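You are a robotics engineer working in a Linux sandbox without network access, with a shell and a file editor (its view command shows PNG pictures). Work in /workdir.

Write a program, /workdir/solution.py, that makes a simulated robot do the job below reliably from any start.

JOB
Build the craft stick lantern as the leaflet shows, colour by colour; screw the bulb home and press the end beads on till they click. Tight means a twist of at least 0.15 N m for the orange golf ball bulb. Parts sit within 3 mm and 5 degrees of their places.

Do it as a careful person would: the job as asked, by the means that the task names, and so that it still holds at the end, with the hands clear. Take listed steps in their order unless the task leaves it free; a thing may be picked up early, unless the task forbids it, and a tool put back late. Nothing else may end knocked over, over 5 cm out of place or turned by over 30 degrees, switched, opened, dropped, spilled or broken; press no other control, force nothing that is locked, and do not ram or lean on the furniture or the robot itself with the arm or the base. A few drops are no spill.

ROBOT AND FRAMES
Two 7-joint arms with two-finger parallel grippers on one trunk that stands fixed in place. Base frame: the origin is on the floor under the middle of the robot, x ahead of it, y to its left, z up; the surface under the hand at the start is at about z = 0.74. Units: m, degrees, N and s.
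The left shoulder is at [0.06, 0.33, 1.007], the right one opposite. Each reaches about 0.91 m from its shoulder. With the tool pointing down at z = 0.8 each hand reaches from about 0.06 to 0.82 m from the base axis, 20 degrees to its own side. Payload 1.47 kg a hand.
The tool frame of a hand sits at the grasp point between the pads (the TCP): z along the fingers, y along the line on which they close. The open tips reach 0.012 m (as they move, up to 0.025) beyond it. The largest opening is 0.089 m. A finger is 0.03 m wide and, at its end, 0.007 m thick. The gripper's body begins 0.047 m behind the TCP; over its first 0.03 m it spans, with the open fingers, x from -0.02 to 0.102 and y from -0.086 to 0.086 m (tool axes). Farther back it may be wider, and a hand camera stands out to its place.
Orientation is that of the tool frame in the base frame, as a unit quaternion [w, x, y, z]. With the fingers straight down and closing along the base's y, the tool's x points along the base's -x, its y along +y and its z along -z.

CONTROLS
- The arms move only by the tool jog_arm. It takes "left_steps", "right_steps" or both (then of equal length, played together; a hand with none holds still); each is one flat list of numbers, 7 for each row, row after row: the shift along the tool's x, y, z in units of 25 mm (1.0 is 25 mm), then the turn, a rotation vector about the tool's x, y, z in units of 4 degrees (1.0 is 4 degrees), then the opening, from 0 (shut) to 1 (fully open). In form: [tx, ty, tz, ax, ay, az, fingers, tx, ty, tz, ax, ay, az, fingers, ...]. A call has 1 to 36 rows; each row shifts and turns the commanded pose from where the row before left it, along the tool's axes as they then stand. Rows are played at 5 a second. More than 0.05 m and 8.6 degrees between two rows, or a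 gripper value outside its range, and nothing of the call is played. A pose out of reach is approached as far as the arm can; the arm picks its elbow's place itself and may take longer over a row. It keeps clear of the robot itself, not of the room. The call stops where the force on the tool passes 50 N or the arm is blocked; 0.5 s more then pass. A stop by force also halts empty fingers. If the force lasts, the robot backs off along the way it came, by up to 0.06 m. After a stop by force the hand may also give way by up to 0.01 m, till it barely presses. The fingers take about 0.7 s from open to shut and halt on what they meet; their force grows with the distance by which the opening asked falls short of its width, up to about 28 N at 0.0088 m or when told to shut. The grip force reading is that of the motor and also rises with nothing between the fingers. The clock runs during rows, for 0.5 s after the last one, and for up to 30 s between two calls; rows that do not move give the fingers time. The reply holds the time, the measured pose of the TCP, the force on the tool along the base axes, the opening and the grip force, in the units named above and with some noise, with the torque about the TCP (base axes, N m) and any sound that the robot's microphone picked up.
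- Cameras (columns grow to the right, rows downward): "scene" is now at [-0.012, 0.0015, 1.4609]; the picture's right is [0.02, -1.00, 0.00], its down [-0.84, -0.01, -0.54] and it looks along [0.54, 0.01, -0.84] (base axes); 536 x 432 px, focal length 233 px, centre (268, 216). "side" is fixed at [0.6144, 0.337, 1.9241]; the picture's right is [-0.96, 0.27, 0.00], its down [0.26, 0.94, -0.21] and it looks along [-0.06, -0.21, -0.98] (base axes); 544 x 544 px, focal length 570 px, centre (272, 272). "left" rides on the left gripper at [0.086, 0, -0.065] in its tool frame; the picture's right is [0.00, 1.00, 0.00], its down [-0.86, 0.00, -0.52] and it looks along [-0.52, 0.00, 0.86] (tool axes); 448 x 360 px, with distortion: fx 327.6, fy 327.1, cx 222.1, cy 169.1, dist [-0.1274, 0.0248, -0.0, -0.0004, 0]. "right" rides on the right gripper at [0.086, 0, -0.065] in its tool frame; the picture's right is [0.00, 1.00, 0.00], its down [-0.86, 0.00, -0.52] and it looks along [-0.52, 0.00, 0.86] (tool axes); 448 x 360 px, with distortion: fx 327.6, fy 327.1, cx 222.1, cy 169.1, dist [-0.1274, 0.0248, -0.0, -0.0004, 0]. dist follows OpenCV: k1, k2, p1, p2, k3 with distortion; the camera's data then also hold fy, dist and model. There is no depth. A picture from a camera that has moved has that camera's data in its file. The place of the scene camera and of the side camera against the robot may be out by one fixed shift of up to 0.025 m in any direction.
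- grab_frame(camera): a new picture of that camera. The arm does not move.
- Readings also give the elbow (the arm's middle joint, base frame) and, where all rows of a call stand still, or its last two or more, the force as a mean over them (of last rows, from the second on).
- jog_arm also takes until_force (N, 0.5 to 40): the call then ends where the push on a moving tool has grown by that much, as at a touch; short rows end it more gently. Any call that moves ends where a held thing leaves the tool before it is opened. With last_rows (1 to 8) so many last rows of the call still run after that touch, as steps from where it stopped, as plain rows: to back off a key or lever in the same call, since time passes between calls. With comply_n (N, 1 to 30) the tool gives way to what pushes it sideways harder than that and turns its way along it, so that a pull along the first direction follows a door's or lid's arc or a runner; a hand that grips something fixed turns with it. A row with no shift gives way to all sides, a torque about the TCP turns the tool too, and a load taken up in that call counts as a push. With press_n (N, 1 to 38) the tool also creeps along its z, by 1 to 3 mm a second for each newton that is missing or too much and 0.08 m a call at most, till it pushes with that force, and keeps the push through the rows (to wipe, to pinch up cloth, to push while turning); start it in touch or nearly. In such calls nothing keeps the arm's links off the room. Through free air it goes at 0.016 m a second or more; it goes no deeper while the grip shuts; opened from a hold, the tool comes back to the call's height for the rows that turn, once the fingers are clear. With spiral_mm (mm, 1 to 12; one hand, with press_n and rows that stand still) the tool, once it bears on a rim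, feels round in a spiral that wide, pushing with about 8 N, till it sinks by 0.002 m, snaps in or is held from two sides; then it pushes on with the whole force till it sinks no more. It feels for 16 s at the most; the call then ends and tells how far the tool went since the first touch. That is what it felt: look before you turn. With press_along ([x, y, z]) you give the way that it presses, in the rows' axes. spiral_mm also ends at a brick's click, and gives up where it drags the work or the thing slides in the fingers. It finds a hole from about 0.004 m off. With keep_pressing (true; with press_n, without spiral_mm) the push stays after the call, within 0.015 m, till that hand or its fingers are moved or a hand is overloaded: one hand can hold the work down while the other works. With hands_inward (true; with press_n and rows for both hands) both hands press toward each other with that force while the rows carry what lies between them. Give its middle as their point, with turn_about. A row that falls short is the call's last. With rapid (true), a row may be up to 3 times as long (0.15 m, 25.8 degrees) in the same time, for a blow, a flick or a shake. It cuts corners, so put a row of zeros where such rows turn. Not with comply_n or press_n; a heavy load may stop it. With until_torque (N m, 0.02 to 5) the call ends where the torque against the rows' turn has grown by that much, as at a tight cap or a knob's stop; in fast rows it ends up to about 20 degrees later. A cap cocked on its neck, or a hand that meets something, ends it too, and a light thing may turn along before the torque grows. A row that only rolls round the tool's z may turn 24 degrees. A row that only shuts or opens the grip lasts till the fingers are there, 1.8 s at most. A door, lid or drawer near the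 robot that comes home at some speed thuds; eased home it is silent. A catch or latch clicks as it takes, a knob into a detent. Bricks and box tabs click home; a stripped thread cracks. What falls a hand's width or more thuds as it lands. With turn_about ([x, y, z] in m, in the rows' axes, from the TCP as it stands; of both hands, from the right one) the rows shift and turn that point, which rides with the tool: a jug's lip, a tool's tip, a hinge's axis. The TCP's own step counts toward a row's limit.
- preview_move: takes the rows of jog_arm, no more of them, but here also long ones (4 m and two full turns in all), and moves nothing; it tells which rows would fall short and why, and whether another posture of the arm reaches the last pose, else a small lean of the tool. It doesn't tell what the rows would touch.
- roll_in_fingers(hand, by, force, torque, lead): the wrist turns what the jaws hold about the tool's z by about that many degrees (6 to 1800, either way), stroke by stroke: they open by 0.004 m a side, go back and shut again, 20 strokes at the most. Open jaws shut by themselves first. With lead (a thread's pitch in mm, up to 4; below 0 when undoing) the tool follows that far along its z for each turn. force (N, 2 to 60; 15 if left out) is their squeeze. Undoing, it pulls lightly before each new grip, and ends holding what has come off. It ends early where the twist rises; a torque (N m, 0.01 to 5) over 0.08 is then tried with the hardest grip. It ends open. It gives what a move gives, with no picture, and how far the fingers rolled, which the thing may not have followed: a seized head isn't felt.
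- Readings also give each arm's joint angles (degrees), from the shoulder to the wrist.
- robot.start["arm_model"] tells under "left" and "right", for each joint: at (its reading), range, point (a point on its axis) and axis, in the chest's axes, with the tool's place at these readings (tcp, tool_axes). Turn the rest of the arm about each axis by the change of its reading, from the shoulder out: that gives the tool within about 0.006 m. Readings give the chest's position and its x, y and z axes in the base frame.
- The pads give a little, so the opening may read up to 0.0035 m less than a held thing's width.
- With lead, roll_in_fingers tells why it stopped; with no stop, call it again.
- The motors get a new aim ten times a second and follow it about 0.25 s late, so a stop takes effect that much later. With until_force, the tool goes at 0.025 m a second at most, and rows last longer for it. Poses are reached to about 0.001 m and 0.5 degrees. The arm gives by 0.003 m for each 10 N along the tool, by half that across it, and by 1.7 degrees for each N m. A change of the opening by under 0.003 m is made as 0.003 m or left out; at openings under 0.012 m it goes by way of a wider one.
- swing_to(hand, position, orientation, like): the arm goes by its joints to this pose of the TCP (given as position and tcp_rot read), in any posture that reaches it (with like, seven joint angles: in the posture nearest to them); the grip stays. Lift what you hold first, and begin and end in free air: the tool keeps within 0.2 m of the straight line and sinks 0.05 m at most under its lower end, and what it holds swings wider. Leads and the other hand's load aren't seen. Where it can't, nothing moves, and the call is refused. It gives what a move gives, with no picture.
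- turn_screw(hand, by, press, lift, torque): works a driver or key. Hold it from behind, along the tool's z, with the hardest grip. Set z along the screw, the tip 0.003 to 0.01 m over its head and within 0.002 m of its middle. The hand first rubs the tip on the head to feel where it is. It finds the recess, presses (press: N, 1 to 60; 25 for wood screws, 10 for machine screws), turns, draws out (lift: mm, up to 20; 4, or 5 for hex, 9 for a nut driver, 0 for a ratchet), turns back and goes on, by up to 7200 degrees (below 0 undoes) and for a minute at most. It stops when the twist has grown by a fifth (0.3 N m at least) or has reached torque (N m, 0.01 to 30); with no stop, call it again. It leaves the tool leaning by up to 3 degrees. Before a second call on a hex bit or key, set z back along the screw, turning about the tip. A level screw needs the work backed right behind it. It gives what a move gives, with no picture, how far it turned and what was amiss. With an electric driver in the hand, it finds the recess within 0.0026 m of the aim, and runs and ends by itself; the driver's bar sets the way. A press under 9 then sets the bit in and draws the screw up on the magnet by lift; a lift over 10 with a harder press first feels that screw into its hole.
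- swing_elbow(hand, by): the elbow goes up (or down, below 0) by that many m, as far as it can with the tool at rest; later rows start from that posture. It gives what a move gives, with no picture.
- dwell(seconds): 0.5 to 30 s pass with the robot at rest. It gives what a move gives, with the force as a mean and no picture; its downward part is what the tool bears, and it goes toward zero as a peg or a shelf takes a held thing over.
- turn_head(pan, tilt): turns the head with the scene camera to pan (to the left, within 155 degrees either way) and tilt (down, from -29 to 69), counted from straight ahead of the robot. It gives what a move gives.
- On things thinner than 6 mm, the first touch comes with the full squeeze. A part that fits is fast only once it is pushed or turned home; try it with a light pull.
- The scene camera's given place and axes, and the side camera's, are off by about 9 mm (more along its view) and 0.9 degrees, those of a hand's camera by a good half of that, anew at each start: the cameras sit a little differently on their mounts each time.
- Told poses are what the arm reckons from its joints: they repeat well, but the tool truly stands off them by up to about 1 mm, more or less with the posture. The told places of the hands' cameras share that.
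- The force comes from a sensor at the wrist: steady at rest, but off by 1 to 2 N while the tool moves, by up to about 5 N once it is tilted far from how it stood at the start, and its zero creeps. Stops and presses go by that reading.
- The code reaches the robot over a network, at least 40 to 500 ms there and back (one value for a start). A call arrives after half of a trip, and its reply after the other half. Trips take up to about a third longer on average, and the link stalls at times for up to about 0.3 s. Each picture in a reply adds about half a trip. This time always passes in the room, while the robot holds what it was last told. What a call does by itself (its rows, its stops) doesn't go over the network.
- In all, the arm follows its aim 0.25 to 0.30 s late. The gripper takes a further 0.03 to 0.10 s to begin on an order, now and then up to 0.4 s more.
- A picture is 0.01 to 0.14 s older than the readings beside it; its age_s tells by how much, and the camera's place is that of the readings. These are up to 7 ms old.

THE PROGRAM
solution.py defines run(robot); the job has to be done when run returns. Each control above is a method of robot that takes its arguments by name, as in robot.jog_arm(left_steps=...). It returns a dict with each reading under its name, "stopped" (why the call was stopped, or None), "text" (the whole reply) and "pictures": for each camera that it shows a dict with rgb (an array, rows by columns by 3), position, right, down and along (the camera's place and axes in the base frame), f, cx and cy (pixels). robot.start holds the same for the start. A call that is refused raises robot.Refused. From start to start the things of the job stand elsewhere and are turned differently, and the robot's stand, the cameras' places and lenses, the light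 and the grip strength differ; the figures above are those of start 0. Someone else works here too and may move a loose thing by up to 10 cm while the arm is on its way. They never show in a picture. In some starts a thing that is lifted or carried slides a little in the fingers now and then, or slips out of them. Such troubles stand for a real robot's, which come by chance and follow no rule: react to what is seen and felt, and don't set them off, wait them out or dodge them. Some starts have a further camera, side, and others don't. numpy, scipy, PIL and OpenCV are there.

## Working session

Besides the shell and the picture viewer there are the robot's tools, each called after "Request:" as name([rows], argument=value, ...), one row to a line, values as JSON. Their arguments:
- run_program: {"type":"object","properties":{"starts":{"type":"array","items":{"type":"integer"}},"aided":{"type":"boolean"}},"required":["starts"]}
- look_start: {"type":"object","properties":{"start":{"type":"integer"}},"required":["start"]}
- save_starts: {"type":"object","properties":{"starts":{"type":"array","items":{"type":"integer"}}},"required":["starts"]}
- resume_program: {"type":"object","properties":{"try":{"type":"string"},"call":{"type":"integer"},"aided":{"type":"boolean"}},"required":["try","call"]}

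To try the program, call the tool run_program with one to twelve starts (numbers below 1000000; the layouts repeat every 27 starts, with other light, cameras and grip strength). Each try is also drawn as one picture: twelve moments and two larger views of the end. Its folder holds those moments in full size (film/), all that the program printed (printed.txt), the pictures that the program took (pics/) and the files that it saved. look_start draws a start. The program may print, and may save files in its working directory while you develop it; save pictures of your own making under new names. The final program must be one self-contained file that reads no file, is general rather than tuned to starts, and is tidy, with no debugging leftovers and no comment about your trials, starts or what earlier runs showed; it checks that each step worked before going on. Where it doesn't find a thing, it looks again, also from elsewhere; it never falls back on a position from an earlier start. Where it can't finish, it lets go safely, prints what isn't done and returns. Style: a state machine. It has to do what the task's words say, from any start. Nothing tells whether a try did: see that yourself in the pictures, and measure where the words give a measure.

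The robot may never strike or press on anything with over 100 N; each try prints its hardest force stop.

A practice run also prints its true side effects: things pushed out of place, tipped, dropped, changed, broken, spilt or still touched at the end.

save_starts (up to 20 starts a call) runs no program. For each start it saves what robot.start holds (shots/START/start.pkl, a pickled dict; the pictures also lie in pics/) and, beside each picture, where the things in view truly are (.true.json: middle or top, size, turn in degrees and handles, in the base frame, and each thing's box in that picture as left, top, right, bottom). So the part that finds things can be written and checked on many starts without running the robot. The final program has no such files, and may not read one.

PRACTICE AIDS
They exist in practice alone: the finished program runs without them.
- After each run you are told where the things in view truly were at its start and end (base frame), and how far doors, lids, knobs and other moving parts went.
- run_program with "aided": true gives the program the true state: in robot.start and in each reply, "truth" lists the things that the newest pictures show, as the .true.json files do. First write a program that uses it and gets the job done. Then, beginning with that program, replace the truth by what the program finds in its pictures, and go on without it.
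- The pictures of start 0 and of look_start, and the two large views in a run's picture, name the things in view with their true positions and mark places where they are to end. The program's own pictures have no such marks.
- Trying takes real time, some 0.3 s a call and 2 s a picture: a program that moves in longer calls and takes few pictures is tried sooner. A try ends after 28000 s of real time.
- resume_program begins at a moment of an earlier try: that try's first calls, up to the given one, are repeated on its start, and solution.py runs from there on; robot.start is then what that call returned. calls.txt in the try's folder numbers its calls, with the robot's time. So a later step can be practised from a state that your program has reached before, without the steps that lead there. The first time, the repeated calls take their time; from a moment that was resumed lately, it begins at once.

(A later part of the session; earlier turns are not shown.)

```bash
cd /workdir && ls && wc -l src/*.py && cp -r src bak/src_024 && ls bak && dmesg 2>/dev/null | tail -20; free -m
```

```text
bak
dev
pics
runs
shots
solution.py
src
start0
    82 src/a_geom.py
   218 src/b_arm.py
   133 src/c_models.py
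   230 src/d_vision.py
   140 src/e_find.py
   252 src/f_kinds.py
   194 src/g_world.py
   294 src/h_plan.py
   101 src/i_crew.py
   576 src/j_job.py
  2220 total
src0
src_018
src_020
src_020b
src_022
src_024
               total        used        free      shared  buff/cache   available
Mem:            3984         367        3602          13         245        3616
Swap:              0           0           0
```

```bash
cd /workdir && cat src/j_job.py
```

```text
# ---------------------------------------------------------------- the job

LAYERS = ("green", "yellow", "red", "green", "yellow", "red")
BULB_SET_IN, BULB_HOME = 0.0625, 0.056    # the height of its tip over the base's foot
THREAD_LEAD = 3.6
TIGHT = 0.15
HARDEST_PUSH = 43
SIDEWAYS_GIVE = 0.0003    # m for each newton
CRAMPED = 60           # a route that costs more is not worth a try
TRIES = 24             # for each part


def leaflet_steps():
    """(kind, places in the base's axes), in the leaflet's order."""
    steps = [(BULB, [shift(z=BULB_SET_IN)])]
    for k, colour in enumerate(LAYERS):
        across = turn("z", 0 if k % 2 else 90)
        steps.append((SLATS[colour], [across @ shift(0, y, PLATE_TOP + k * LAYER) for y in (-PITCH, PITCH)]))
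    top = PLATE_TOP + len(LAYERS) * LAYER
    return steps + [(FRAME, [shift(z=top)]), (BEAD, [shift(x, y, top + 0.017) for x, y in CORNERS])]


def view_pose(target, distance, yaw, pitch):
    """The pose of a hand whose camera looks at the target from that distance."""
    T = hand_down((0, 0, 0), yaw, pitch)
    return pose(np.array(target) - apply(T @ MOUNT, (0, 0, distance))) @ T


class Job:
    """A state machine: each state is a method that does its work and returns the next state."""

    def __init__(self, robot):
        self.world = World()
        self.crew = Crew(robot, self.world)
        self.steps = leaflet_steps()
        self.shots = []           # the pictures that the present state relies on
        self.routes = self.part = self.arm = self.choice = None
        self.place = None         # where a part is being mounted, in the base's axes
        self.in_the_way = False   # whether the part is only to be laid aside
        self.tries = 0
        self.failed = []          # grasps that came to nothing

    def run(self):
        state = self.survey
        while state:
            self.crew.whim = 2 * min(self.tries, 5)
            try:
                state = state()
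            except Trouble as trouble:
                print(f"{state.__name__}: {trouble}")
                self.tries += 1
                state = None if state == self.stop else self.recover
            if self.tries > TRIES and state:
                state = self.stop

    @property
    def kind(self):
        return self.steps[0][0]

    # ------------------------------------------------------------ getting to know the table

    def survey(self):
        """Finds the base, the leaflet and the parts, and how each hand's camera sits."""
        world, crew = self.world, self.crew
        for arm in sorted(crew.arms, key=lambda arm: arm.side * arm.aim[1, 3]):
            crew.park(arm)
        overview = self.sight_base()
        x, y = world.base[:2, 3]
        shots = self.survey_side(crew.right)
        overview.remount(crew.right.mount_error)
        for back, apart_by in ((0.5, 0.03), (0.56, 0.04), (0.46, 0.02)):
            pair = [crew.look_from(crew.right, view_pose((0.9, y - 0.28 + side * apart_by, world.table + 0.11), back, 0, 70))
                    for side in (1, -1)]
            world.leaflet = find_leaflet(pair, world.table)
            if world.leaflet:
                break
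        centre = np.array([x, y, world.table + 0.1])
        close = [crew.look_at(centre, 0.27)]
        close.append(crew.look_at(centre, 0.27, close))
        rough = world.find_base(close[0])
        fit = rough and Fit(close, base_model(), rough.pose, (0.004, 0.004, 0.01, 0.1, 0.1, 2))
        if not fit or fit.share("post") < 0.5:
            raise Trouble("the base does not show from close by")
        world.base, world.table = fit.pose, fit.pose[2, 3]
        shots += [overview, crew.look_from(crew.right, view_pose((0.79, y + 0.03, world.table), 0.42, 25, 42))]
        for shot in shots + close + self.survey_side(crew.left):
            world.observe(shot)
        world.surveyed = True
        self.orient_lantern()
        return self.choose

    def sight_base(self):
        for x, y in ((0.53, 0), (0.53, -0.2), (0.53, 0.2), (0.7, 0), (0.4, 0)):
            shot = self.crew.look_from(self.crew.right, view_pose((x, y, self.world.table), 0.47, 25, 28))
            guesses = plate_spots(shot, self.world.table)
            fits = [Fit([shot], base_model(), T, (0.01, 0.01, 0.01, 1, 1, 4), (10, 7, 5, 3, 2)) for T in guesses]
            for fit in fits:
                if fit.support > 0.5 and fit.seen > 150:
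                    self.world.base = fit.pose
                    return shot
        raise Trouble("the base is nowhere to be seen")

    def survey_side(self, arm):
        """Pictures of the slats on one side from several directions; they also calibrate that hand's camera."""
        table = self.world.table
        target = self.world.base[:3, 3] + (0.08, 0.3 * arm.side, 0.01)
        views = [(-0.02, 0.46, 0, 31), (0.06, 0.34, 0, 45), (0, 0.3, 90, 0), (0, 0.3, -90, 0),
                 (0, 0.32, 45, 15), (0, 0.32, -45, 15), (-0.05, 0.3, 0, 5)]
        shots, sightings = [], []
        for ahead, distance, yaw, pitch in views:
            tool = view_pose(target + (ahead, 0, 0), distance, yaw, pitch)
            if not np.isfinite(arm.kin.solve([tool])[1][0]):
                continue
            shots.append(self.crew.look_from(arm, tool))
            fits = [fit for kind in SLATS.values() for fit in kind.find(shots[-1], table)]
            sightings += [(shots[-1], fit.pose) for fit in fits if fit.share("hole") > 0.6]
            error = calibrate(sightings) if len(shots) >= 4 else None
            if error is not None:
                arm.mount_error = error
                for shot in shots:
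                    shot.remount(error)
                return shots
        raise Trouble(f"too few slats show to calibrate the {arm.name} camera")

    def orient_lantern(self):
        """The base looks the same from four sides: take the one from which the frame goes on best."""
        def cost(base):
            routes = Routes(self.world, self.crew.arms, *self.steps[-2], base)
            frames = [part for part in self.world.parts if part.kind is FRAME]
            return routes.pick(frames[0]).cost if frames else 0

        self.world.base = min((self.world.base, self.world.base @ turn("z", 90)), key=cost)

    # ------------------------------------------------------------ fetching a part

    def plan(self):
        self.routes = self.routes or Routes(self.world, self.crew.arms, *self.steps[0])
        self.routes.terrain = Terrain(self.world)
        return self.routes

    def choose(self):
        """Takes on the handiest part for the present step."""
        if not self.steps:
            return self.stop
        self.in_the_way = False
        parts = [part for part in self.world.parts if part.kind is self.kind]
        if not parts:
            return self.search
        routes = self.plan()
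        self.part = min(parts, key=lambda part: routes.pick(part, self.failed).cost) if parts[1:] else parts[0]
        return self.inspect

    def search(self):
        """Looks over the table, from where the part was last known outward, and then again from elsewhere."""
        world = self.world
        spots = [np.array([x, world.base[1, 3] + y, world.table])
                 for x in (0.36, 0.58, 0.8) for y in (-0.5, -0.25, 0, 0.25, 0.45)]
        last = np.append(self.part.middle[:2], world.table) if self.part else world.base[:3, 3]
        spots = [last] + sorted(spots, key=lambda spot: norm(spot - last))
        seen = [[] for _ in spots]
        for n, (distance, (spot, earlier)) in enumerate(product((0.36, 0.3, 0.3), zip(spots, seen))):
            try:
                earlier.append(self.crew.look_at(spot, distance, earlier))
            except OutOfReach:
                continue
            world.observe(earlier[-1])
            loose = sum(part.kind is self.kind for part in world.parts)
            if loose and (n > 2 or world.accounts_for(self.kind)):
                return self.choose
        print(f"No {self.kind.name} is to be found.")
        return self.stop

    def inspect(self):
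        """Close looks from several sides tell just how the part lies."""
        world, part, self.shots = self.world, self.part, []
        while len(self.shots) < (3 if part.kind.round or part.pose[2, 2] < 0.9 else 2):
            shot = self.crew.look_at(part.middle, 0.19 + 0.4 * part.kind.size, self.shots)
            world.observe(shot)
            if part not in world.parts:
                self.tries += 0.5
                return self.choose
            self.shots.append(shot.without(world.lantern_in_place()))
        fit = part.identify(self.shots, world.table)
        if not part.kind.believes(fit):
            world.parts.remove(part)
            raise Trouble(f"the pictures of the {part.kind.name} do not agree")
        part.pose = fit.pose
        for other in world.next_to(part):
            fit = other.kind.fit(self.shots, other.pose)
            other.pose = fit.pose if other.kind.believes(fit) else other.pose
        return self.clear_away if self.in_the_way else self.pick

    def confirm(self, arm):
        """Makes sure that the part lies where it did; the new picture then adds to its pose."""
        part, kind = self.part, self.part.kind
        shot = self.crew.look(arm).without(self.world.loose_pieces(but=part))
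        fit = kind.fit([shot], part.pose)
        moved = apply(fit.pose, kind.anchor) - part.middle
        if max(fit.share(kind.colour, 1), fit.support) < 0.4 or norm(np.cross(moved, unit(part.middle - shot.eye))) > 0.004:
            raise Trouble(f"the {kind.name} is not where it was")
        self.shots.append(shot)
        part.pose = kind.fit(self.shots, part.pose).pose

    def pick(self):
        """Takes the part so that it can go on its way to its place."""
        choice = self.plan().pick(self.part, self.failed)
        if choice.cost + 15 * len(self.failed) > CRAMPED:
            return self.make_room
        self.take(choice)
        self.crew.look_in_hand(self.arm)
        return self.route

    def make_room(self):
        """The part lies in a tight spot: it, or one next to it, has to go elsewhere."""
        self.tries += 1
        self.in_the_way = True
        if self.any_grasp(self.part).cost + 8 * len(self.failed) < CRAMPED:
            return self.clear_away
        for part in self.world.next_to(self.part):
            if self.any_grasp(part).cost < CRAMPED:
                self.part = part
                return self.inspect
        return self.drag

    def any_grasp(self, part):
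        return Routes(self.world, self.crew.arms, part.kind, []).pick(part, self.failed)

    def clear_away(self):
        """Takes the part anyhow, to lay it aside."""
        choice = self.any_grasp(self.part)
        if choice.cost > CRAMPED:
            return self.drag
        self.take(choice)
        self.failed = []
        return self.lay_aside

    def drag(self):
        """Shut fingers bear on a slat and draw it out from between its neighbours."""
        crew, world = self.crew, self.world
        self.tries += 1
        slats = [part for part in [self.part, *world.next_to(self.part)]
                 if isinstance(part.kind, Slat) and part.pose[2, 2] > 0.95]
        arm, (first, last) = dragging_poses(Terrain(world), crew.arms, slats)
        self.arm = arm
        arm.grip(0)
        crew.travel(arm, lifted(first, 0.03))
        if not arm.move(lifted(first, -0.005), step=0.004, until_force=3):
            arm.move(last @ inv(first) @ arm.aim, step=0.004, press_n=5, press_along=arm.downward)
        crew.rise(arm)
        self.failed = []
        return self.choose

    def take(self, choice):
        crew, part, kind = self.crew, self.part, self.part.kind
        arm, planned, meant = choice.arm, part.middle, choice.tool @ inv(choice.grasp.tool)
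        spare = choice.grasp.spare - (apply(meant, kind.anchor) - planned)[2]
        self.arm, arm.grasp = arm, choice.grasp
        crew.travel(arm, lifted(choice.tool, HOVER))
        arm.grip(choice.opening)
        self.confirm(arm)
        tool = pose(part.middle - planned) @ choice.tool
        self.failed.append(choice.tool)
        arm.go(lifted(tool, HOVER - 0.012))
        if not arm.move(tool, step=0.005, until_force=4):
            if apart(arm.aim, tool)[0] > spare + 0.0005:
                raise Trouble(f"the fingers meet something beside the {kind.name}")
            arm.go(lifted(arm.aim, 0.0015))
        self.confirm(arm)
        crew.close_on(arm, Part(kind, min(kind.twins(part.pose, 3), key=lambda T: apart(T, meant)[1])))
        self.failed.pop()
        self.world.parts.remove(part)
        crew.rise(arm)

    def route(self):
        """Decides what the hand does with the part that it holds."""
        arm, routes = self.arm, self.plan()
        grasp = arm.grasp._replace(tool=inv(arm.held.pose))
        self.choice = routes.onward(arm, grasp, routes.mount(arm, grasp))
        return getattr(self, self.choice.state) if np.isfinite(self.choice.cost) else self.lay_aside

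    def set_down(self):
        """Puts the part down in a way from which it can be taken better."""
        crew, arm, choice = self.crew, self.arm, self.choice
        crew.travel(arm, lifted(choice.tool, HOVER - 0.01))
        arm.move(choice.tool, step=0.004, until_force=3)
        self.part = Part(arm.held.kind, choice.goal)
        self.world.parts.append(self.part)
        crew.let_go(arm, choice.opening)
        crew.rise(arm)
        self.tries += 1
        return self.inspect

    def lay_aside(self):
        """Puts down what a hand holds, however it hangs there."""
        crew, arm, world = self.crew, self.arm, self.world
        terrain, kind = Terrain(world), arm.held.kind
        spots = terrain.benches(min(kind.size / 2 + 0.03, 0.09), world.base[:3, 3], [arm.kin.shoulder] * 2)
        spots = spots or [np.append(self.part.middle[:2], world.table)]
        fingers, hull = hand_points(round(arm.grasp.width, 3))[0], apply(arm.held.pose, kind.hull)
        tools, cost = [], []
        for spot, yaw, pitch in product(spots, range(0, 360, 30), range(-10, 41, 10)):
            T = hand_down((0, 0, 0), yaw, pitch)
            middle, lowest = apply(T, arm.held.middle), apply(T, fingers)[:, 2].min()
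            tools.append(pose(spot - (*middle[:2], lowest - 0.002)) @ T)
            cost.append(100 * (middle[2] - apply(T, hull)[:, 2].min()))
        tools, cost, rise = np.array(tools), np.array(cost), 0.03 + kind.size / 2
        cost += crowding(terrain, tools, arm.grasp.width + 0.02)[0]
        cost = strain(terrain, arm, cost, tools, lifted(tools, rise))
        tool = cheapest([cost], [arm], tools)[1]
        crew.travel(arm, lifted(tool, rise))
        arm.move(tool, step=0.005, until_force=3)
        self.part = arm.held.moved(arm.tool)
        crew.let_go(arm, arm.grasp.width + 0.02)
        crew.rise(arm)
        self.tries += 1
        return self.search

    def hand_over(self):
        """The other hand takes the slat from its top."""
        crew, giver, choice = self.crew, self.arm, self.choice
        taker, kind = choice.arm, giver.held.kind
        in_part = inv(choice.goal) @ choice.tool
        crew.travel(giver, choice.goal @ inv(giver.held.pose))
        crew.look_in_hand(giver)
        slat, shots = giver.tool @ giver.held.pose, []
        taker.grip(choice.opening)
        crew.travel(taker, slat @ in_part @ shift(z=-DRAW_BACK), alone=False)
        for back in (0.06, 0.03):
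            taker.go(slat @ in_part @ shift(z=-back), step=0.015)
            shots.append(crew.look(taker))
            fit = Fit(shots, kind.model, slat, kind.slack, (14, 9, 5, 3, 2))
            if fit.share(kind.colour) < 0.45:
                raise Trouble(f"the {taker.name} hand does not see the {kind.name}")
            slat = fit.pose
        taker.go(slat @ in_part, step=0.004, until_force=4)
        taker.grasp = choice.grasp
        crew.close_on(taker, Part(kind, slat))
        self.arm = taker
        crew.let_go(giver, giver.grasp.width + 0.014)
        giver.go(giver.aim @ shift(z=-DRAW_BACK), step=0.015)
        crew.park(giver)
        crew.look_in_hand(taker)
        return self.route

    # ------------------------------------------------------------ building

    def mount(self):
        """Brings the held part over its place, measures both, and feels it down."""
        crew, world, arm, goal = self.crew, self.world, self.arm, self.choice.goal
        kind = arm.held.kind
        entry = kind.mouth - goal[2, 3]

        def tool(height):
            return lifted(world.base @ goal @ inv(arm.held.pose), height)

        lowest = max(0, (self.choice.tool - tool(0))[2, 3])
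        middle = pose(world.base[:3, :3] @ (goal[:3, 3] * (-1, -1, 0))) @ tool(entry + 0.025)
        middle = lifted(middle, max(0, Terrain(world).sunk(apply(middle, crew.cloud(arm)), 0.025) + 0.02))
        shots = []
        for stop in [middle] * bool(np.isfinite(arm.kin.solve([middle])[1][0])) + [None]:
            crew.travel(arm, tool(entry + 0.014) if stop is None else stop)
            shots.append(crew.look_in_hand(arm))
            fit = world.fit_base(shots, world.base)
            if fit is None:
                return self.find_lantern
            world.base = fit.pose
        self.place = goal
        arm.go(tool(entry + 0.005), step=0.005, rest=1)
        self.feel_down(arm, entry - lowest)
        crew.let_go(arm, self.choice.opening)
        crew.rise(arm, max(HOVER, entry - lowest + 0.03))
        return self.check

    def feel_down(self, arm, deepest):
        """Lowers the held part to a depth beyond the mouth of its place; if it catches there, feels round for it."""
        kind = arm.held.kind
        started = min(kind.engage, 0.012)

        def lower(depth, step):
            distance = depth - self.depth()
            return distance < 0.001 or arm.move(lifted(arm.aim, -distance), step=step, until_force=kind.push)

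        arm.clicked = False
        lower(started + 0.002, 0.002)
        self.crew.look_in_hand(arm)
        if self.depth() < started - 0.002:
            arm.move(rest=3, press_n=5, spiral_mm=3, press_along=arm.downward)
            self.crew.look_in_hand(arm)
        if self.depth() > started - 0.002:
            lower(deepest, 0.005)
        if self.depth() < kind.engage - 0.003:
            raise Trouble(f"the {kind.name} did not go on")

    def depth(self, T=None):
        """How far the held part (or one at T in the base's axes) is beyond the mouth of its place, at the least."""
        T = inv(self.world.base) @ self.arm.tool @ self.arm.held.pose if T is None else T
        return self.kind.mouth - apply(T, self.kind.joints)[:, 2].max()

    def find_lantern(self):
        """The lantern is not where it was: looks for it from high up."""
        world, shots = self.world, []
        self.tries += 1
        for _ in range(4):
            shots.append(self.crew.look_at(world.base[:3, 3] + 0.08 * UP, 0.4, shots))
            fit = world.find_base(shots[-1])
            if fit:
                world.base, self.routes = fit.pose, None
                world.observe(shots[-1])
                return self.route if self.arm.held else self.check
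        raise Trouble("the lantern is nowhere to be seen")

    def check(self):
        """Looks whether the part sits in its place."""
        world, kind, shots = self.world, self.kind, [self.crew.look(self.arm)]
        for _ in range(3):
            fit = world.fit_base([shot.without(Part(kind, world.base @ self.place).pieces()) for shot in shots], world.base)
            if fit:
                world.base = fit.pose
                seat = world.fit_mounted(shots, kind, self.place)
                if seat is not None and (len(shots) > 1 or seat[2, 3] - self.place[2, 3] < 0.002):
                    break
            shots.append(self.crew.look_at(apply(world.base, self.place[:3, 3]), 0.26, shots))
        else:
            if fit is None:
                return self.find_lantern
            self.part, self.place = Part(kind, world.base @ self.place), None
            raise Trouble(f"the {kind.name} is not in its place")
        self.part = Part(kind, world.base @ seat)
        if kind is BULB:
            return self.screw
        if kind is BEAD:
            return self.press_bead
        return self.done if seat[2, 3] - self.place[2, 3] < 0.0025 and seat[2, 2] > 0.999 else self.push_down

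    def push_down(self):
        """A slat or the frame hangs on its posts: shut fingers push on its middle."""
        top = self.kind.hull[:, 2].max()
        terrain = Terrain(self.world)
        arm, tool = press_pose(terrain, self.crew.arms, apply(self.world.base @ self.place, (0, 0, top + 0.001)), 0)
        self.arm = arm
        arm.grip(0)
        self.crew.travel(arm, lifted(tool, self.depth(self.place) + 0.02))
        arm.move(tool, step=0.004, until_force=10)
        self.crew.rise(arm, self.depth(self.place) + 0.03)
        arm.grip(0.07)
        self.tries += 2
        return self.check

    def screw(self):
        """Turns the bulb in until it is tight, and tries the twist once more."""
        crew, world = self.crew, self.world
        height = (self.part.middle - world.base[:3, 3])[2]
        arm, tool = screwing_pose(Terrain(world), crew.arms, apply(world.base, (0, 0, height)))
        self.arm = arm
        arm.grip(0.062)
        crew.travel(arm, lifted(tool, HOVER))
        fit = world.fit_base([crew.look(arm).without(self.part.pieces())], world.base)
        if fit is None:
            return self.find_lantern
        tool, world.base = pose(fit.pose[:3, 3] - world.base[:3, 3]) @ tool, fit.pose
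        arm.go(lifted(tool, HOVER - 0.01))
        arm.go(tool, step=0.005, until_force=4)
        for _ in range(3):
            reply = arm.call("roll_in_fingers", hand=arm.name, by=1080, lead=THREAD_LEAD, torque=TIGHT + 0.05)
            arm.aim, arm.opening = arm.tool, arm.gap
            if "rose" in reply["text"]:
                break
        twist = self.try_twist(arm)
        arm.grip(0.062)
        crew.rise(arm)
        if twist < TIGHT + 0.02:
            raise Trouble(f"the bulb takes a twist of only {twist:.2f} N m")
        self.place = shift(z=BULB_HOME)
        return self.done

    def try_twist(self, arm):
        """The twist that the bulb takes when it is turned on by a few degrees."""
        arm.grip(0)
        arm.move(rest=2)
        before, twist = arm.read("wrist_torque")[2], 0
        for _ in range(6):
            arm.move(arm.aim @ turn("z", 1.5), rest=1)
            twist = abs(arm.read("wrist_torque")[2] - before)
            if twist > TIGHT + 0.04:
                break
        return twist

    def press_bead(self):
        """Presses on the bead with shut fingers, harder and harder until it clicks, and keeps the push straight."""
        crew, world = self.crew, self.world
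        if self.arm.clicked:
            return self.done
        centre = apply(world.base @ self.place, (0, 0, 0.0095))
        arm, tool = press_pose(Terrain(world), crew.arms, centre, 0.0095)
        self.arm = arm
        arm.grip(0)
        crew.travel(arm, lifted(tool, 0.025))
        arm.clicked = False
        arm.move(rest=2)
        idle = arm.read("contact_force")
        arm.move(lifted(tool, -0.004), step=0.003, until_force=3)
        for _ in range(24):
            force = arm.read("contact_force") - idle
            if arm.clicked or force[2] > HARDEST_PUSH:
                break
            arm.nudge((*(SIDEWAYS_GIVE * force[:2]), -0.002))
        arm.go(lifted(tool, 0.03), step=0.012)
        if not arm.clicked:
            self.tries += 3
            raise Trouble("the bead did not click")
        return self.done

    def done(self):
        kind, places = self.steps[0]
        self.world.built.append(Part(kind, self.place))
        places.pop(int(np.argmin([norm(T[:3, 3] - self.place[:3, 3]) for T in places])))
        if not places:
            self.steps.pop(0)
        self.routes = self.place = self.part = None
        self.tries, self.failed = 0, []
        for arm in self.crew.arms:
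            arm.barred.clear()
        return self.choose

    # ------------------------------------------------------------ when things go wrong, and the end

    def recover(self):
        """Draws the hands back, finds out what they still hold, and goes on from there."""
        crew, arm = self.crew, self.arm
        if not self.world.surveyed:
            self.tries += 3
            return self.survey
        out = [hand for hand in crew.arms if not hand.parked]
        if len(out) == 2:
            idle = crew.other(arm)
            idle.move(idle.aim @ shift(z=-0.05), step=0.015)
            crew.park(idle)
        if arm is None or arm.parked:
            return self.check if self.place is not None else self.choose
        if arm.held and crew.has_lost(arm):
            self.part = arm.held.moved(arm.tool)
            crew.let_go(arm, arm.grasp.width + 0.008)
        if arm.held:
            arm.barred.append(arm.aim)
        depth = Terrain(self.world).sunk(apply(arm.aim, crew.cloud(arm)), 0.012)
        if depth > -0.03:
            arm.move(lifted(arm.aim, min(depth + 0.04, 0.09)), step=0.01)
        if arm.held:
            self.place = None
            try:
                crew.look_in_hand(arm)
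            except Trouble:
                return self.lay_aside
            return self.route
        if self.place is not None:
            return self.check
        arm.grip(0.07)
        self.world.observe(crew.look(arm))
        return self.choose if self.world.accounts_for(self.kind) else self.search

    def stop(self):
        """Empties the hands, takes them out of the way and tells what is left undone."""
        for kind, places in self.steps:
            print(f"Not done: {len(places)} x {kind.name}.")
        if self.arm and self.arm.held:
            self.lay_aside()
        for arm in self.crew.arms:
            self.crew.park(arm)
        if not self.steps:
            print("The lantern is built.")


def run(robot):
    Job(robot).run()
```

```bash
cd /workdir && cat src/g_world.py src/i_crew.py
```

```text
# ---------------------------------------------------------------- what is where

WALLS = (0.56, 0.63)   # the hands keep within this, ahead of the lantern and to its left
ORIGIN, GRID = np.array([0.1, -0.8]), (550, 800)
CELLS = ORIGIN + CELL * np.moveaxis(np.indices(GRID), 0, -1)
KINDS = (*SLATS.values(), FRAME, BULB, BEAD)


def disc(radius):
    size = 2 * int(round(radius / CELL)) + 1
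    return cv2.getStructuringElement(cv2.MORPH_ELLIPSE, (size, size))


def heights(pieces):
    """A map of the pieces' tops."""
    tops = np.zeros(GRID, np.float32)
    for piece in sorted(pieces, key=lambda piece: piece.points[:, 2].max()):
        outline = cv2.convexHull(np.round((piece.points[:, 1::-1] - ORIGIN[::-1]) / CELL * 16).astype(np.int32))
        cv2.fillConvexPoly(tops, outline, float(piece.points[:, 2].max()), shift=4)
    return tops


class World:
    """All that the pictures have told: the ground, the leaflet, the loose parts and the lantern."""

    def __init__(self):
        self.table = TABLE
        self.leaflet = None
        self.base = None
        self.built = []           # in the base's axes
        self.parts = []
        self.surveyed = False
        self.votes = np.zeros((3, *GRID), np.float32)    # bare table, board, something else

    def lantern(self):
        """The lantern as built so far, in the base's axes."""
        pieces = [piece for part in self.built for piece in part.pieces(0.2)
                  if piece.colour not in ("hole", "metal", "black")]
        stacked = [max([PLATE_TOP] + [piece.points[:, 2].max() for piece in pieces if piece.spans(corner)])
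                   for corner in CORNERS]
        return base_model(stacked) + pieces

    def lantern_in_place(self):
        return [] if self.base is None else [piece.placed(self.base) for piece in self.lantern()]

    def fit_base(self, shots, guess, slack=0.003, reaches=(6, 4, 3, 2.5, 2)):
        """The lantern fitted from a guess, or None if its posts don't show there."""
        level = pose((*guess[:2, 3], self.table)) @ turn("z", heading(guess[:3, 0]))
        fit = Fit(shots, self.lantern(), level, (slack, slack, 0.001, 0.1, 0.1, 600 * slack), reaches)
        return fit if fit.support > 0.45 and fit.share("post", 1) > 0.5 else None

    def fit_mounted(self, shots, kind, place):
        """The pose (in the base's axes) of a part at its place or higher on its posts, or None."""
        above = [piece for piece in self.lantern_in_place() if piece.colour in ("post", "orange")]
        shots = shots if kind.round else [shot.without(above, 3) for shot in shots]
        slack = (0.003, 0.003, 0.004, 5, 5, 1) if kind is BULB else (0.001, 0.001, 0.004, 2, 3, 1)
        fit = Fit(shots, kind.model, self.base @ place, slack)
        if fit.share(kind.colour) < 0.75:
            tilts = (0,) if kind.round else (0, -6, 6)
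            guesses = [place @ shift(z=z) @ turn("y", tilt) for tilt in tilts
                       for z in np.arange(0, kind.mouth - place[2, 3] - 0.002, 0.006)]
            fit = max((Fit(shots, kind.model, self.base @ T, slack) for T in guesses), key=lambda fit: fit.score)
        seat = inv(self.base) @ fit.pose
        return seat if fit.share(kind.colour) > 0.55 and norm((seat - place)[:2, 3]) < 0.005 else None

    def find_base(self, shot):
        """Looks for the lantern anywhere in a picture."""
        guesses = plate_spots(shot, self.table)
        if self.built:
            globe = self.table + self.built[0].middle[2]
            guesses += [pose(point) @ turn("z", yaw) for point in round_blobs(shot, "bright orange", 0.0225, globe)
                        for yaw in range(0, 90, 9)]
        if self.base is not None:
            turns = [wrap(heading(T[:3, 0]) - heading(self.base[:3, 0]), 90) for T in guesses]
            guesses = [self.base] + [pose(T[:3, 3], self.base[:3, :3]) @ turn("z", a) for T, a in zip(guesses, turns)]
        fits = [self.fit_base([shot], T, 0.008, (10, 7, 5, 3, 2.5, 2)) for T in guesses]
        return max((fit for fit in fits if fit and fit.seen > 150), key=lambda fit: fit.score, default=None)

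    def behind_leaflet(self, points):
        sheet, width, _ = self.leaflet
        foot = frame_from(sheet[:3, 3], UP, sheet[:3, 0])
        local = apply(inv(foot), points)
        return np.where(np.abs(local[..., 0]) < width / 2, local[..., 1], -1)

    def observe(self, shot):
        """Brings the loose parts and the ground up to date with a picture."""
        shot = shot.without(self.lantern_in_place(), 9)
        for part in list(self.parts):
            if shot.shows(apply(part.pose, part.kind.hull)).mean() > 0.8:
                fit = part.kind.fit([shot], part.pose)
                if part.pose[2, 2] < 0.9 or not part.kind.believes(fit):
                    fit = part.identify([shot], self.table)
                if part.kind.believes(fit):
                    part.pose = fit.pose
                else:
                    self.parts.remove(part)
        for kind in KINDS:
            if sum(part.kind is kind for part in self.built) < kind.count:
                for fit in kind.find(shot.without(self.loose_pieces()), self.table):
                    self.add(Part(kind, fit.pose))
        self.paint(shot.without(self.loose_pieces()))
        self.votes[2][cv2.dilate(heights(self.loose_pieces()), disc(0.005)) > 0] = 0

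    def next_to(self, part):
        """The loose parts that leave no room for a finger beside this one, the worst first."""
        around = cv2.dilate(heights(part.pieces()), disc(0.016)) > 0
        cells = {other: np.sum(around & (heights(other.pieces()) > 0)) for other in self.parts if other is not part}
        return sorted(filter(cells.get, cells), key=cells.get, reverse=True)

    def accounts_for(self, kind):
        return sum(part.kind is kind for part in self.built + self.parts) >= kind.count

    def loose_pieces(self, but=None):
        return [piece for part in self.parts if part is not but for piece in part.pieces()]

    def add(self, part):
        same = any(other.kind is part.kind and norm(other.middle - part.middle) < 0.012 for other in self.parts)
        printed = self.leaflet and self.behind_leaflet(part.middle) > 0.005
        if not same and not printed and -0.01 < part.middle[2] - self.table < 0.09:
            self.parts.append(part)

    def paint(self, shot):
        low, high = (np.clip((shot.eye[:2] + d - ORIGIN) / CELL, 0, GRID).astype(int) for d in (-0.36, 0.36))
        box = np.s_[low[0]:high[0], low[1]:high[1]]
        points = np.dstack([CELLS[box], np.full(CELLS[box].shape[:2], self.table + BOARD)])
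        seen, pixels = shot.shows(points), shot.project(points)
        weight = seen * (shot.eye[2] - self.table) ** 2 / norm(points - shot.eye) ** 4
        colours = shot.colours
        for votes, image in zip(self.votes, (colours["grey"], colours["board"],
                                             colours["coloured"] * (1 - colours["board"]))):
            votes[box] = votes[box] * (1 - 0.3 * seen) + weight * sample(image.astype(np.float32), pixels)


class Terrain:
    """The world as a map of heights."""

    def __init__(self, world):
        self.table = world.table
        votes = np.stack([cv2.blur(layer, (3, 3)) for layer in world.votes])
        self.seen = votes.sum(0) > 0.5
        other = self.seen & (votes.argmax(0) == 2)
        self.other = cv2.morphologyEx(other.astype(np.uint8), cv2.MORPH_OPEN, disc(0.002)) > 0
        nearest = ndimage.distance_transform_edt(~self.seen | other, return_distances=False, return_indices=True)
        board = (votes[1] > votes[0])[tuple(nearest)].astype(np.uint8)
        self.board = cv2.morphologyEx(board, cv2.MORPH_OPEN, disc(0.012)) > 0
        self.floor = (self.table + BOARD * self.board).astype(np.float32)
        self.height = np.maximum(self.floor, heights(world.loose_pieces() + world.lantern_in_place()))
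        if not world.surveyed:
            self.height[:] = self.table + POST_TOP + np.clip(CELLS[..., 0] - 0.8, 0, 0.15)
        if world.base is not None:
            self.height[np.any(CELLS - world.base[:2, 3] > WALLS, -1)] = 2.0
        if world.leaflet:
            sheet, _, top = world.leaflet
            depth = world.behind_leaflet(np.dstack([CELLS, self.floor]))
            slope = np.minimum(depth / norm(sheet[:2, 1]), top) * sheet[2, 1]
            self.height = np.maximum(self.height, self.table + slope.astype(np.float32))
        self.doubt = cv2.dilate(self.other.astype(np.float32), disc(0.004)) * (self.table + 0.045)
        self.maps = {}

    def grown(self, margin):
        """The heights with everything wider by the margin; wide margins take in the things of unknown shape."""
        if margin not in self.maps:
            surface = np.maximum(self.height, self.doubt) if margin > 0.02 else self.height
            self.maps[margin] = cv2.dilate(surface, disc(margin))
        return self.maps[margin]

    @staticmethod
    def under(surface, points):
        """How far under a map's surface the points are."""
        cells = np.clip(np.rint((points[..., :2] - ORIGIN.astype(np.float32)) / CELL).astype(np.int32), 0,
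                        np.array(GRID, np.int32) - 1)
        return surface[cells[..., 0], cells[..., 1]] - points[..., 2]

    def sunk(self, points, margin):
        """How far each cloud of points has to rise to be clear of things that are wider by the margin."""
        return self.under(self.grown(margin), points).max(-1)

    def benches(self, radius, lantern, shoulders):
        """Free and level places round the lantern to put a part down, within easy reach."""
        edge = cv2.morphologyEx(self.board.astype(np.uint8), cv2.MORPH_GRADIENT, disc(0.002)) > 0
        room = ndimage.distance_transform_edt(self.seen & ~self.other & ~edge & (self.height <= self.floor)) * CELL
        near_work = np.all(np.abs(CELLS - lantern[:2]) < (0.16, 0.33), -1)
        off = [np.abs(norm(CELLS - shoulder[:2]) - 0.56) for shoulder in shoulders]
        spots = []
        for awkward in off + off + [np.maximum(*off)]:
            merit = np.where(near_work & (room > radius), np.minimum(room, 0.11) - 0.5 * awkward, -np.inf)
            for spot in spots:
                merit[norm(CELLS - spot[:2]) < 0.07] = -np.inf
            cell = np.unravel_index(merit.argmax(), GRID)
            if np.isfinite(merit[cell]):
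                spots.append(np.append(CELLS[cell], self.floor[cell]))
        return spots


# ---------------------------------------------------------------- moving about and looking

class Crew:
    """Both arms at work in the world: one is out while the other waits high up on its own side."""

    def __init__(self, robot, world):
        self.robot, self.world = robot, world
        self.left, self.right = self.arms = [Arm(robot, name) for name in ("left", "right")]
        self.whim = 0             # how much chance has a say in the choice of a view, so that a new try differs

    def other(self, arm):
        return self.left if arm is self.right else self.right

    @staticmethod
    def cloud(arm):
        """Points on the hand and on what it holds."""
        gap = arm.grasp.width if arm.held else arm.opening
        return np.vstack([*hand_points(round(gap, 3))] + ([apply(arm.held.pose, arm.held.kind.hull)] if arm.held else []))

    def travel(self, arm, goal, alone=True):
        """Takes the hand to the goal, clear of everything known."""
        if alone:
            self.park(self.other(arm))
        terrain, cloud = Terrain(self.world), self.cloud(arm)
        distance, degrees = apart(arm.aim, goal)
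        line = [pose(p, T[:3, :3]) for p in np.linspace(arm.aim[:3, 3], goal[:3, 3], 12) for T in (arm.aim, goal)]
        arm.parked = False
        if distance > 0.12 or degrees > 8 or terrain.sunk(spread(line, cloud), 0.004).max() > -0.002:
            first, second, posture = path(terrain, arm, goal, cloud)
            arm.go(first)
            arm.swing(second, posture)
        arm.go(goal, step=0.02)

    def park(self, arm):
        if not arm.parked:
            self.travel(arm, parking(arm.side), alone=False)
            arm.parked = True

    def rise(self, arm, height=HOVER):
        """Straight up, as far as the arm reaches."""
        goals = [lifted(arm.aim, part * height) for part in (1, 0.7, 0.4)]
        reachable = [T for T, cost in zip(goals, arm.kin.solve(goals)[1]) if np.isfinite(cost)]
        arm.go((reachable or goals)[0], step=0.012)

    def look(self, arm):
        arm.settle()
        picture = self.robot.grab_frame(camera=arm.name)["pictures"][arm.name]
        return Shot(picture, arm.tool[:3, 3], arm.gap, arm.mount_error)

    def look_from(self, arm, tool):
        self.travel(arm, tool)
        return self.look(arm)

    def look_at(self, target, distance, earlier=()):
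        """A picture of the target by whichever empty hand has the better view."""
        arms = [arm for arm in self.arms if not arm.held]
        arm, tool = viewpoint(Terrain(self.world), arms, target, distance, earlier, self.whim)
        arm.grip(max(arm.opening, 0.07))
        return self.look_from(arm, tool)

    @staticmethod
    def close_on(arm, part):
        """Shuts the fingers on the part; they open again if they don't stop at its width."""
        opening = arm.opening
        arm.grip(0)
        if not -0.0045 < arm.gap - arm.grasp.width < 0.003:
            arm.grip(opening)
            raise Trouble(f"the fingers did not close on the {part.kind.name} as they should")
        arm.held = part.moved(inv(arm.tool))

    @staticmethod
    def has_lost(arm):
        return arm.gap < arm.grasp.width / 2 - 0.002

    def look_in_hand(self, arm):
        """Measures how the held part sits in the fingers; gives the picture of all else."""
        shot, kind = self.look(arm), arm.held.kind
        if self.has_lost(arm):
            raise Trouble(f"the {kind.name} is not in the fingers")
        pads = shift(z=tip_reach(arm.grasp.width) - 0.008)

        def after(slide):
            return Fit([shot], kind.model, shot.tool @ pads @ slide @ inv(pads) @ arm.held.pose, kind.slack_in_hand)

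        fit = after(np.eye(4))
        if fit.support < 0.8:
            slides = [shift(x, 0, z) @ turn("y", angle) for x in (0, -0.007, 0.007) for z in (0, 0.005)
                      for angle in (0, -7, 7, -15, 15, -25, 25, -40, 40, -60, 60)]
            slides += [turn("x", angle) for angle in (-30, -20, -10, 10, 20, 30) if not kind.round]
            better = max(map(after, slides), key=lambda other: other.score)
            fit = better if better.score > 1.15 * fit.score else fit
        if fit.share(kind.colour) < 0.36:
            raise Trouble(f"the {kind.name} does not show in the fingers")
        arm.held.pose = inv(shot.tool) @ fit.pose
        return shot.without(arm.held.moved(shot.tool).pieces())

    def let_go(self, arm, opening):
        arm.grip(opening)
        arm.held = None
```

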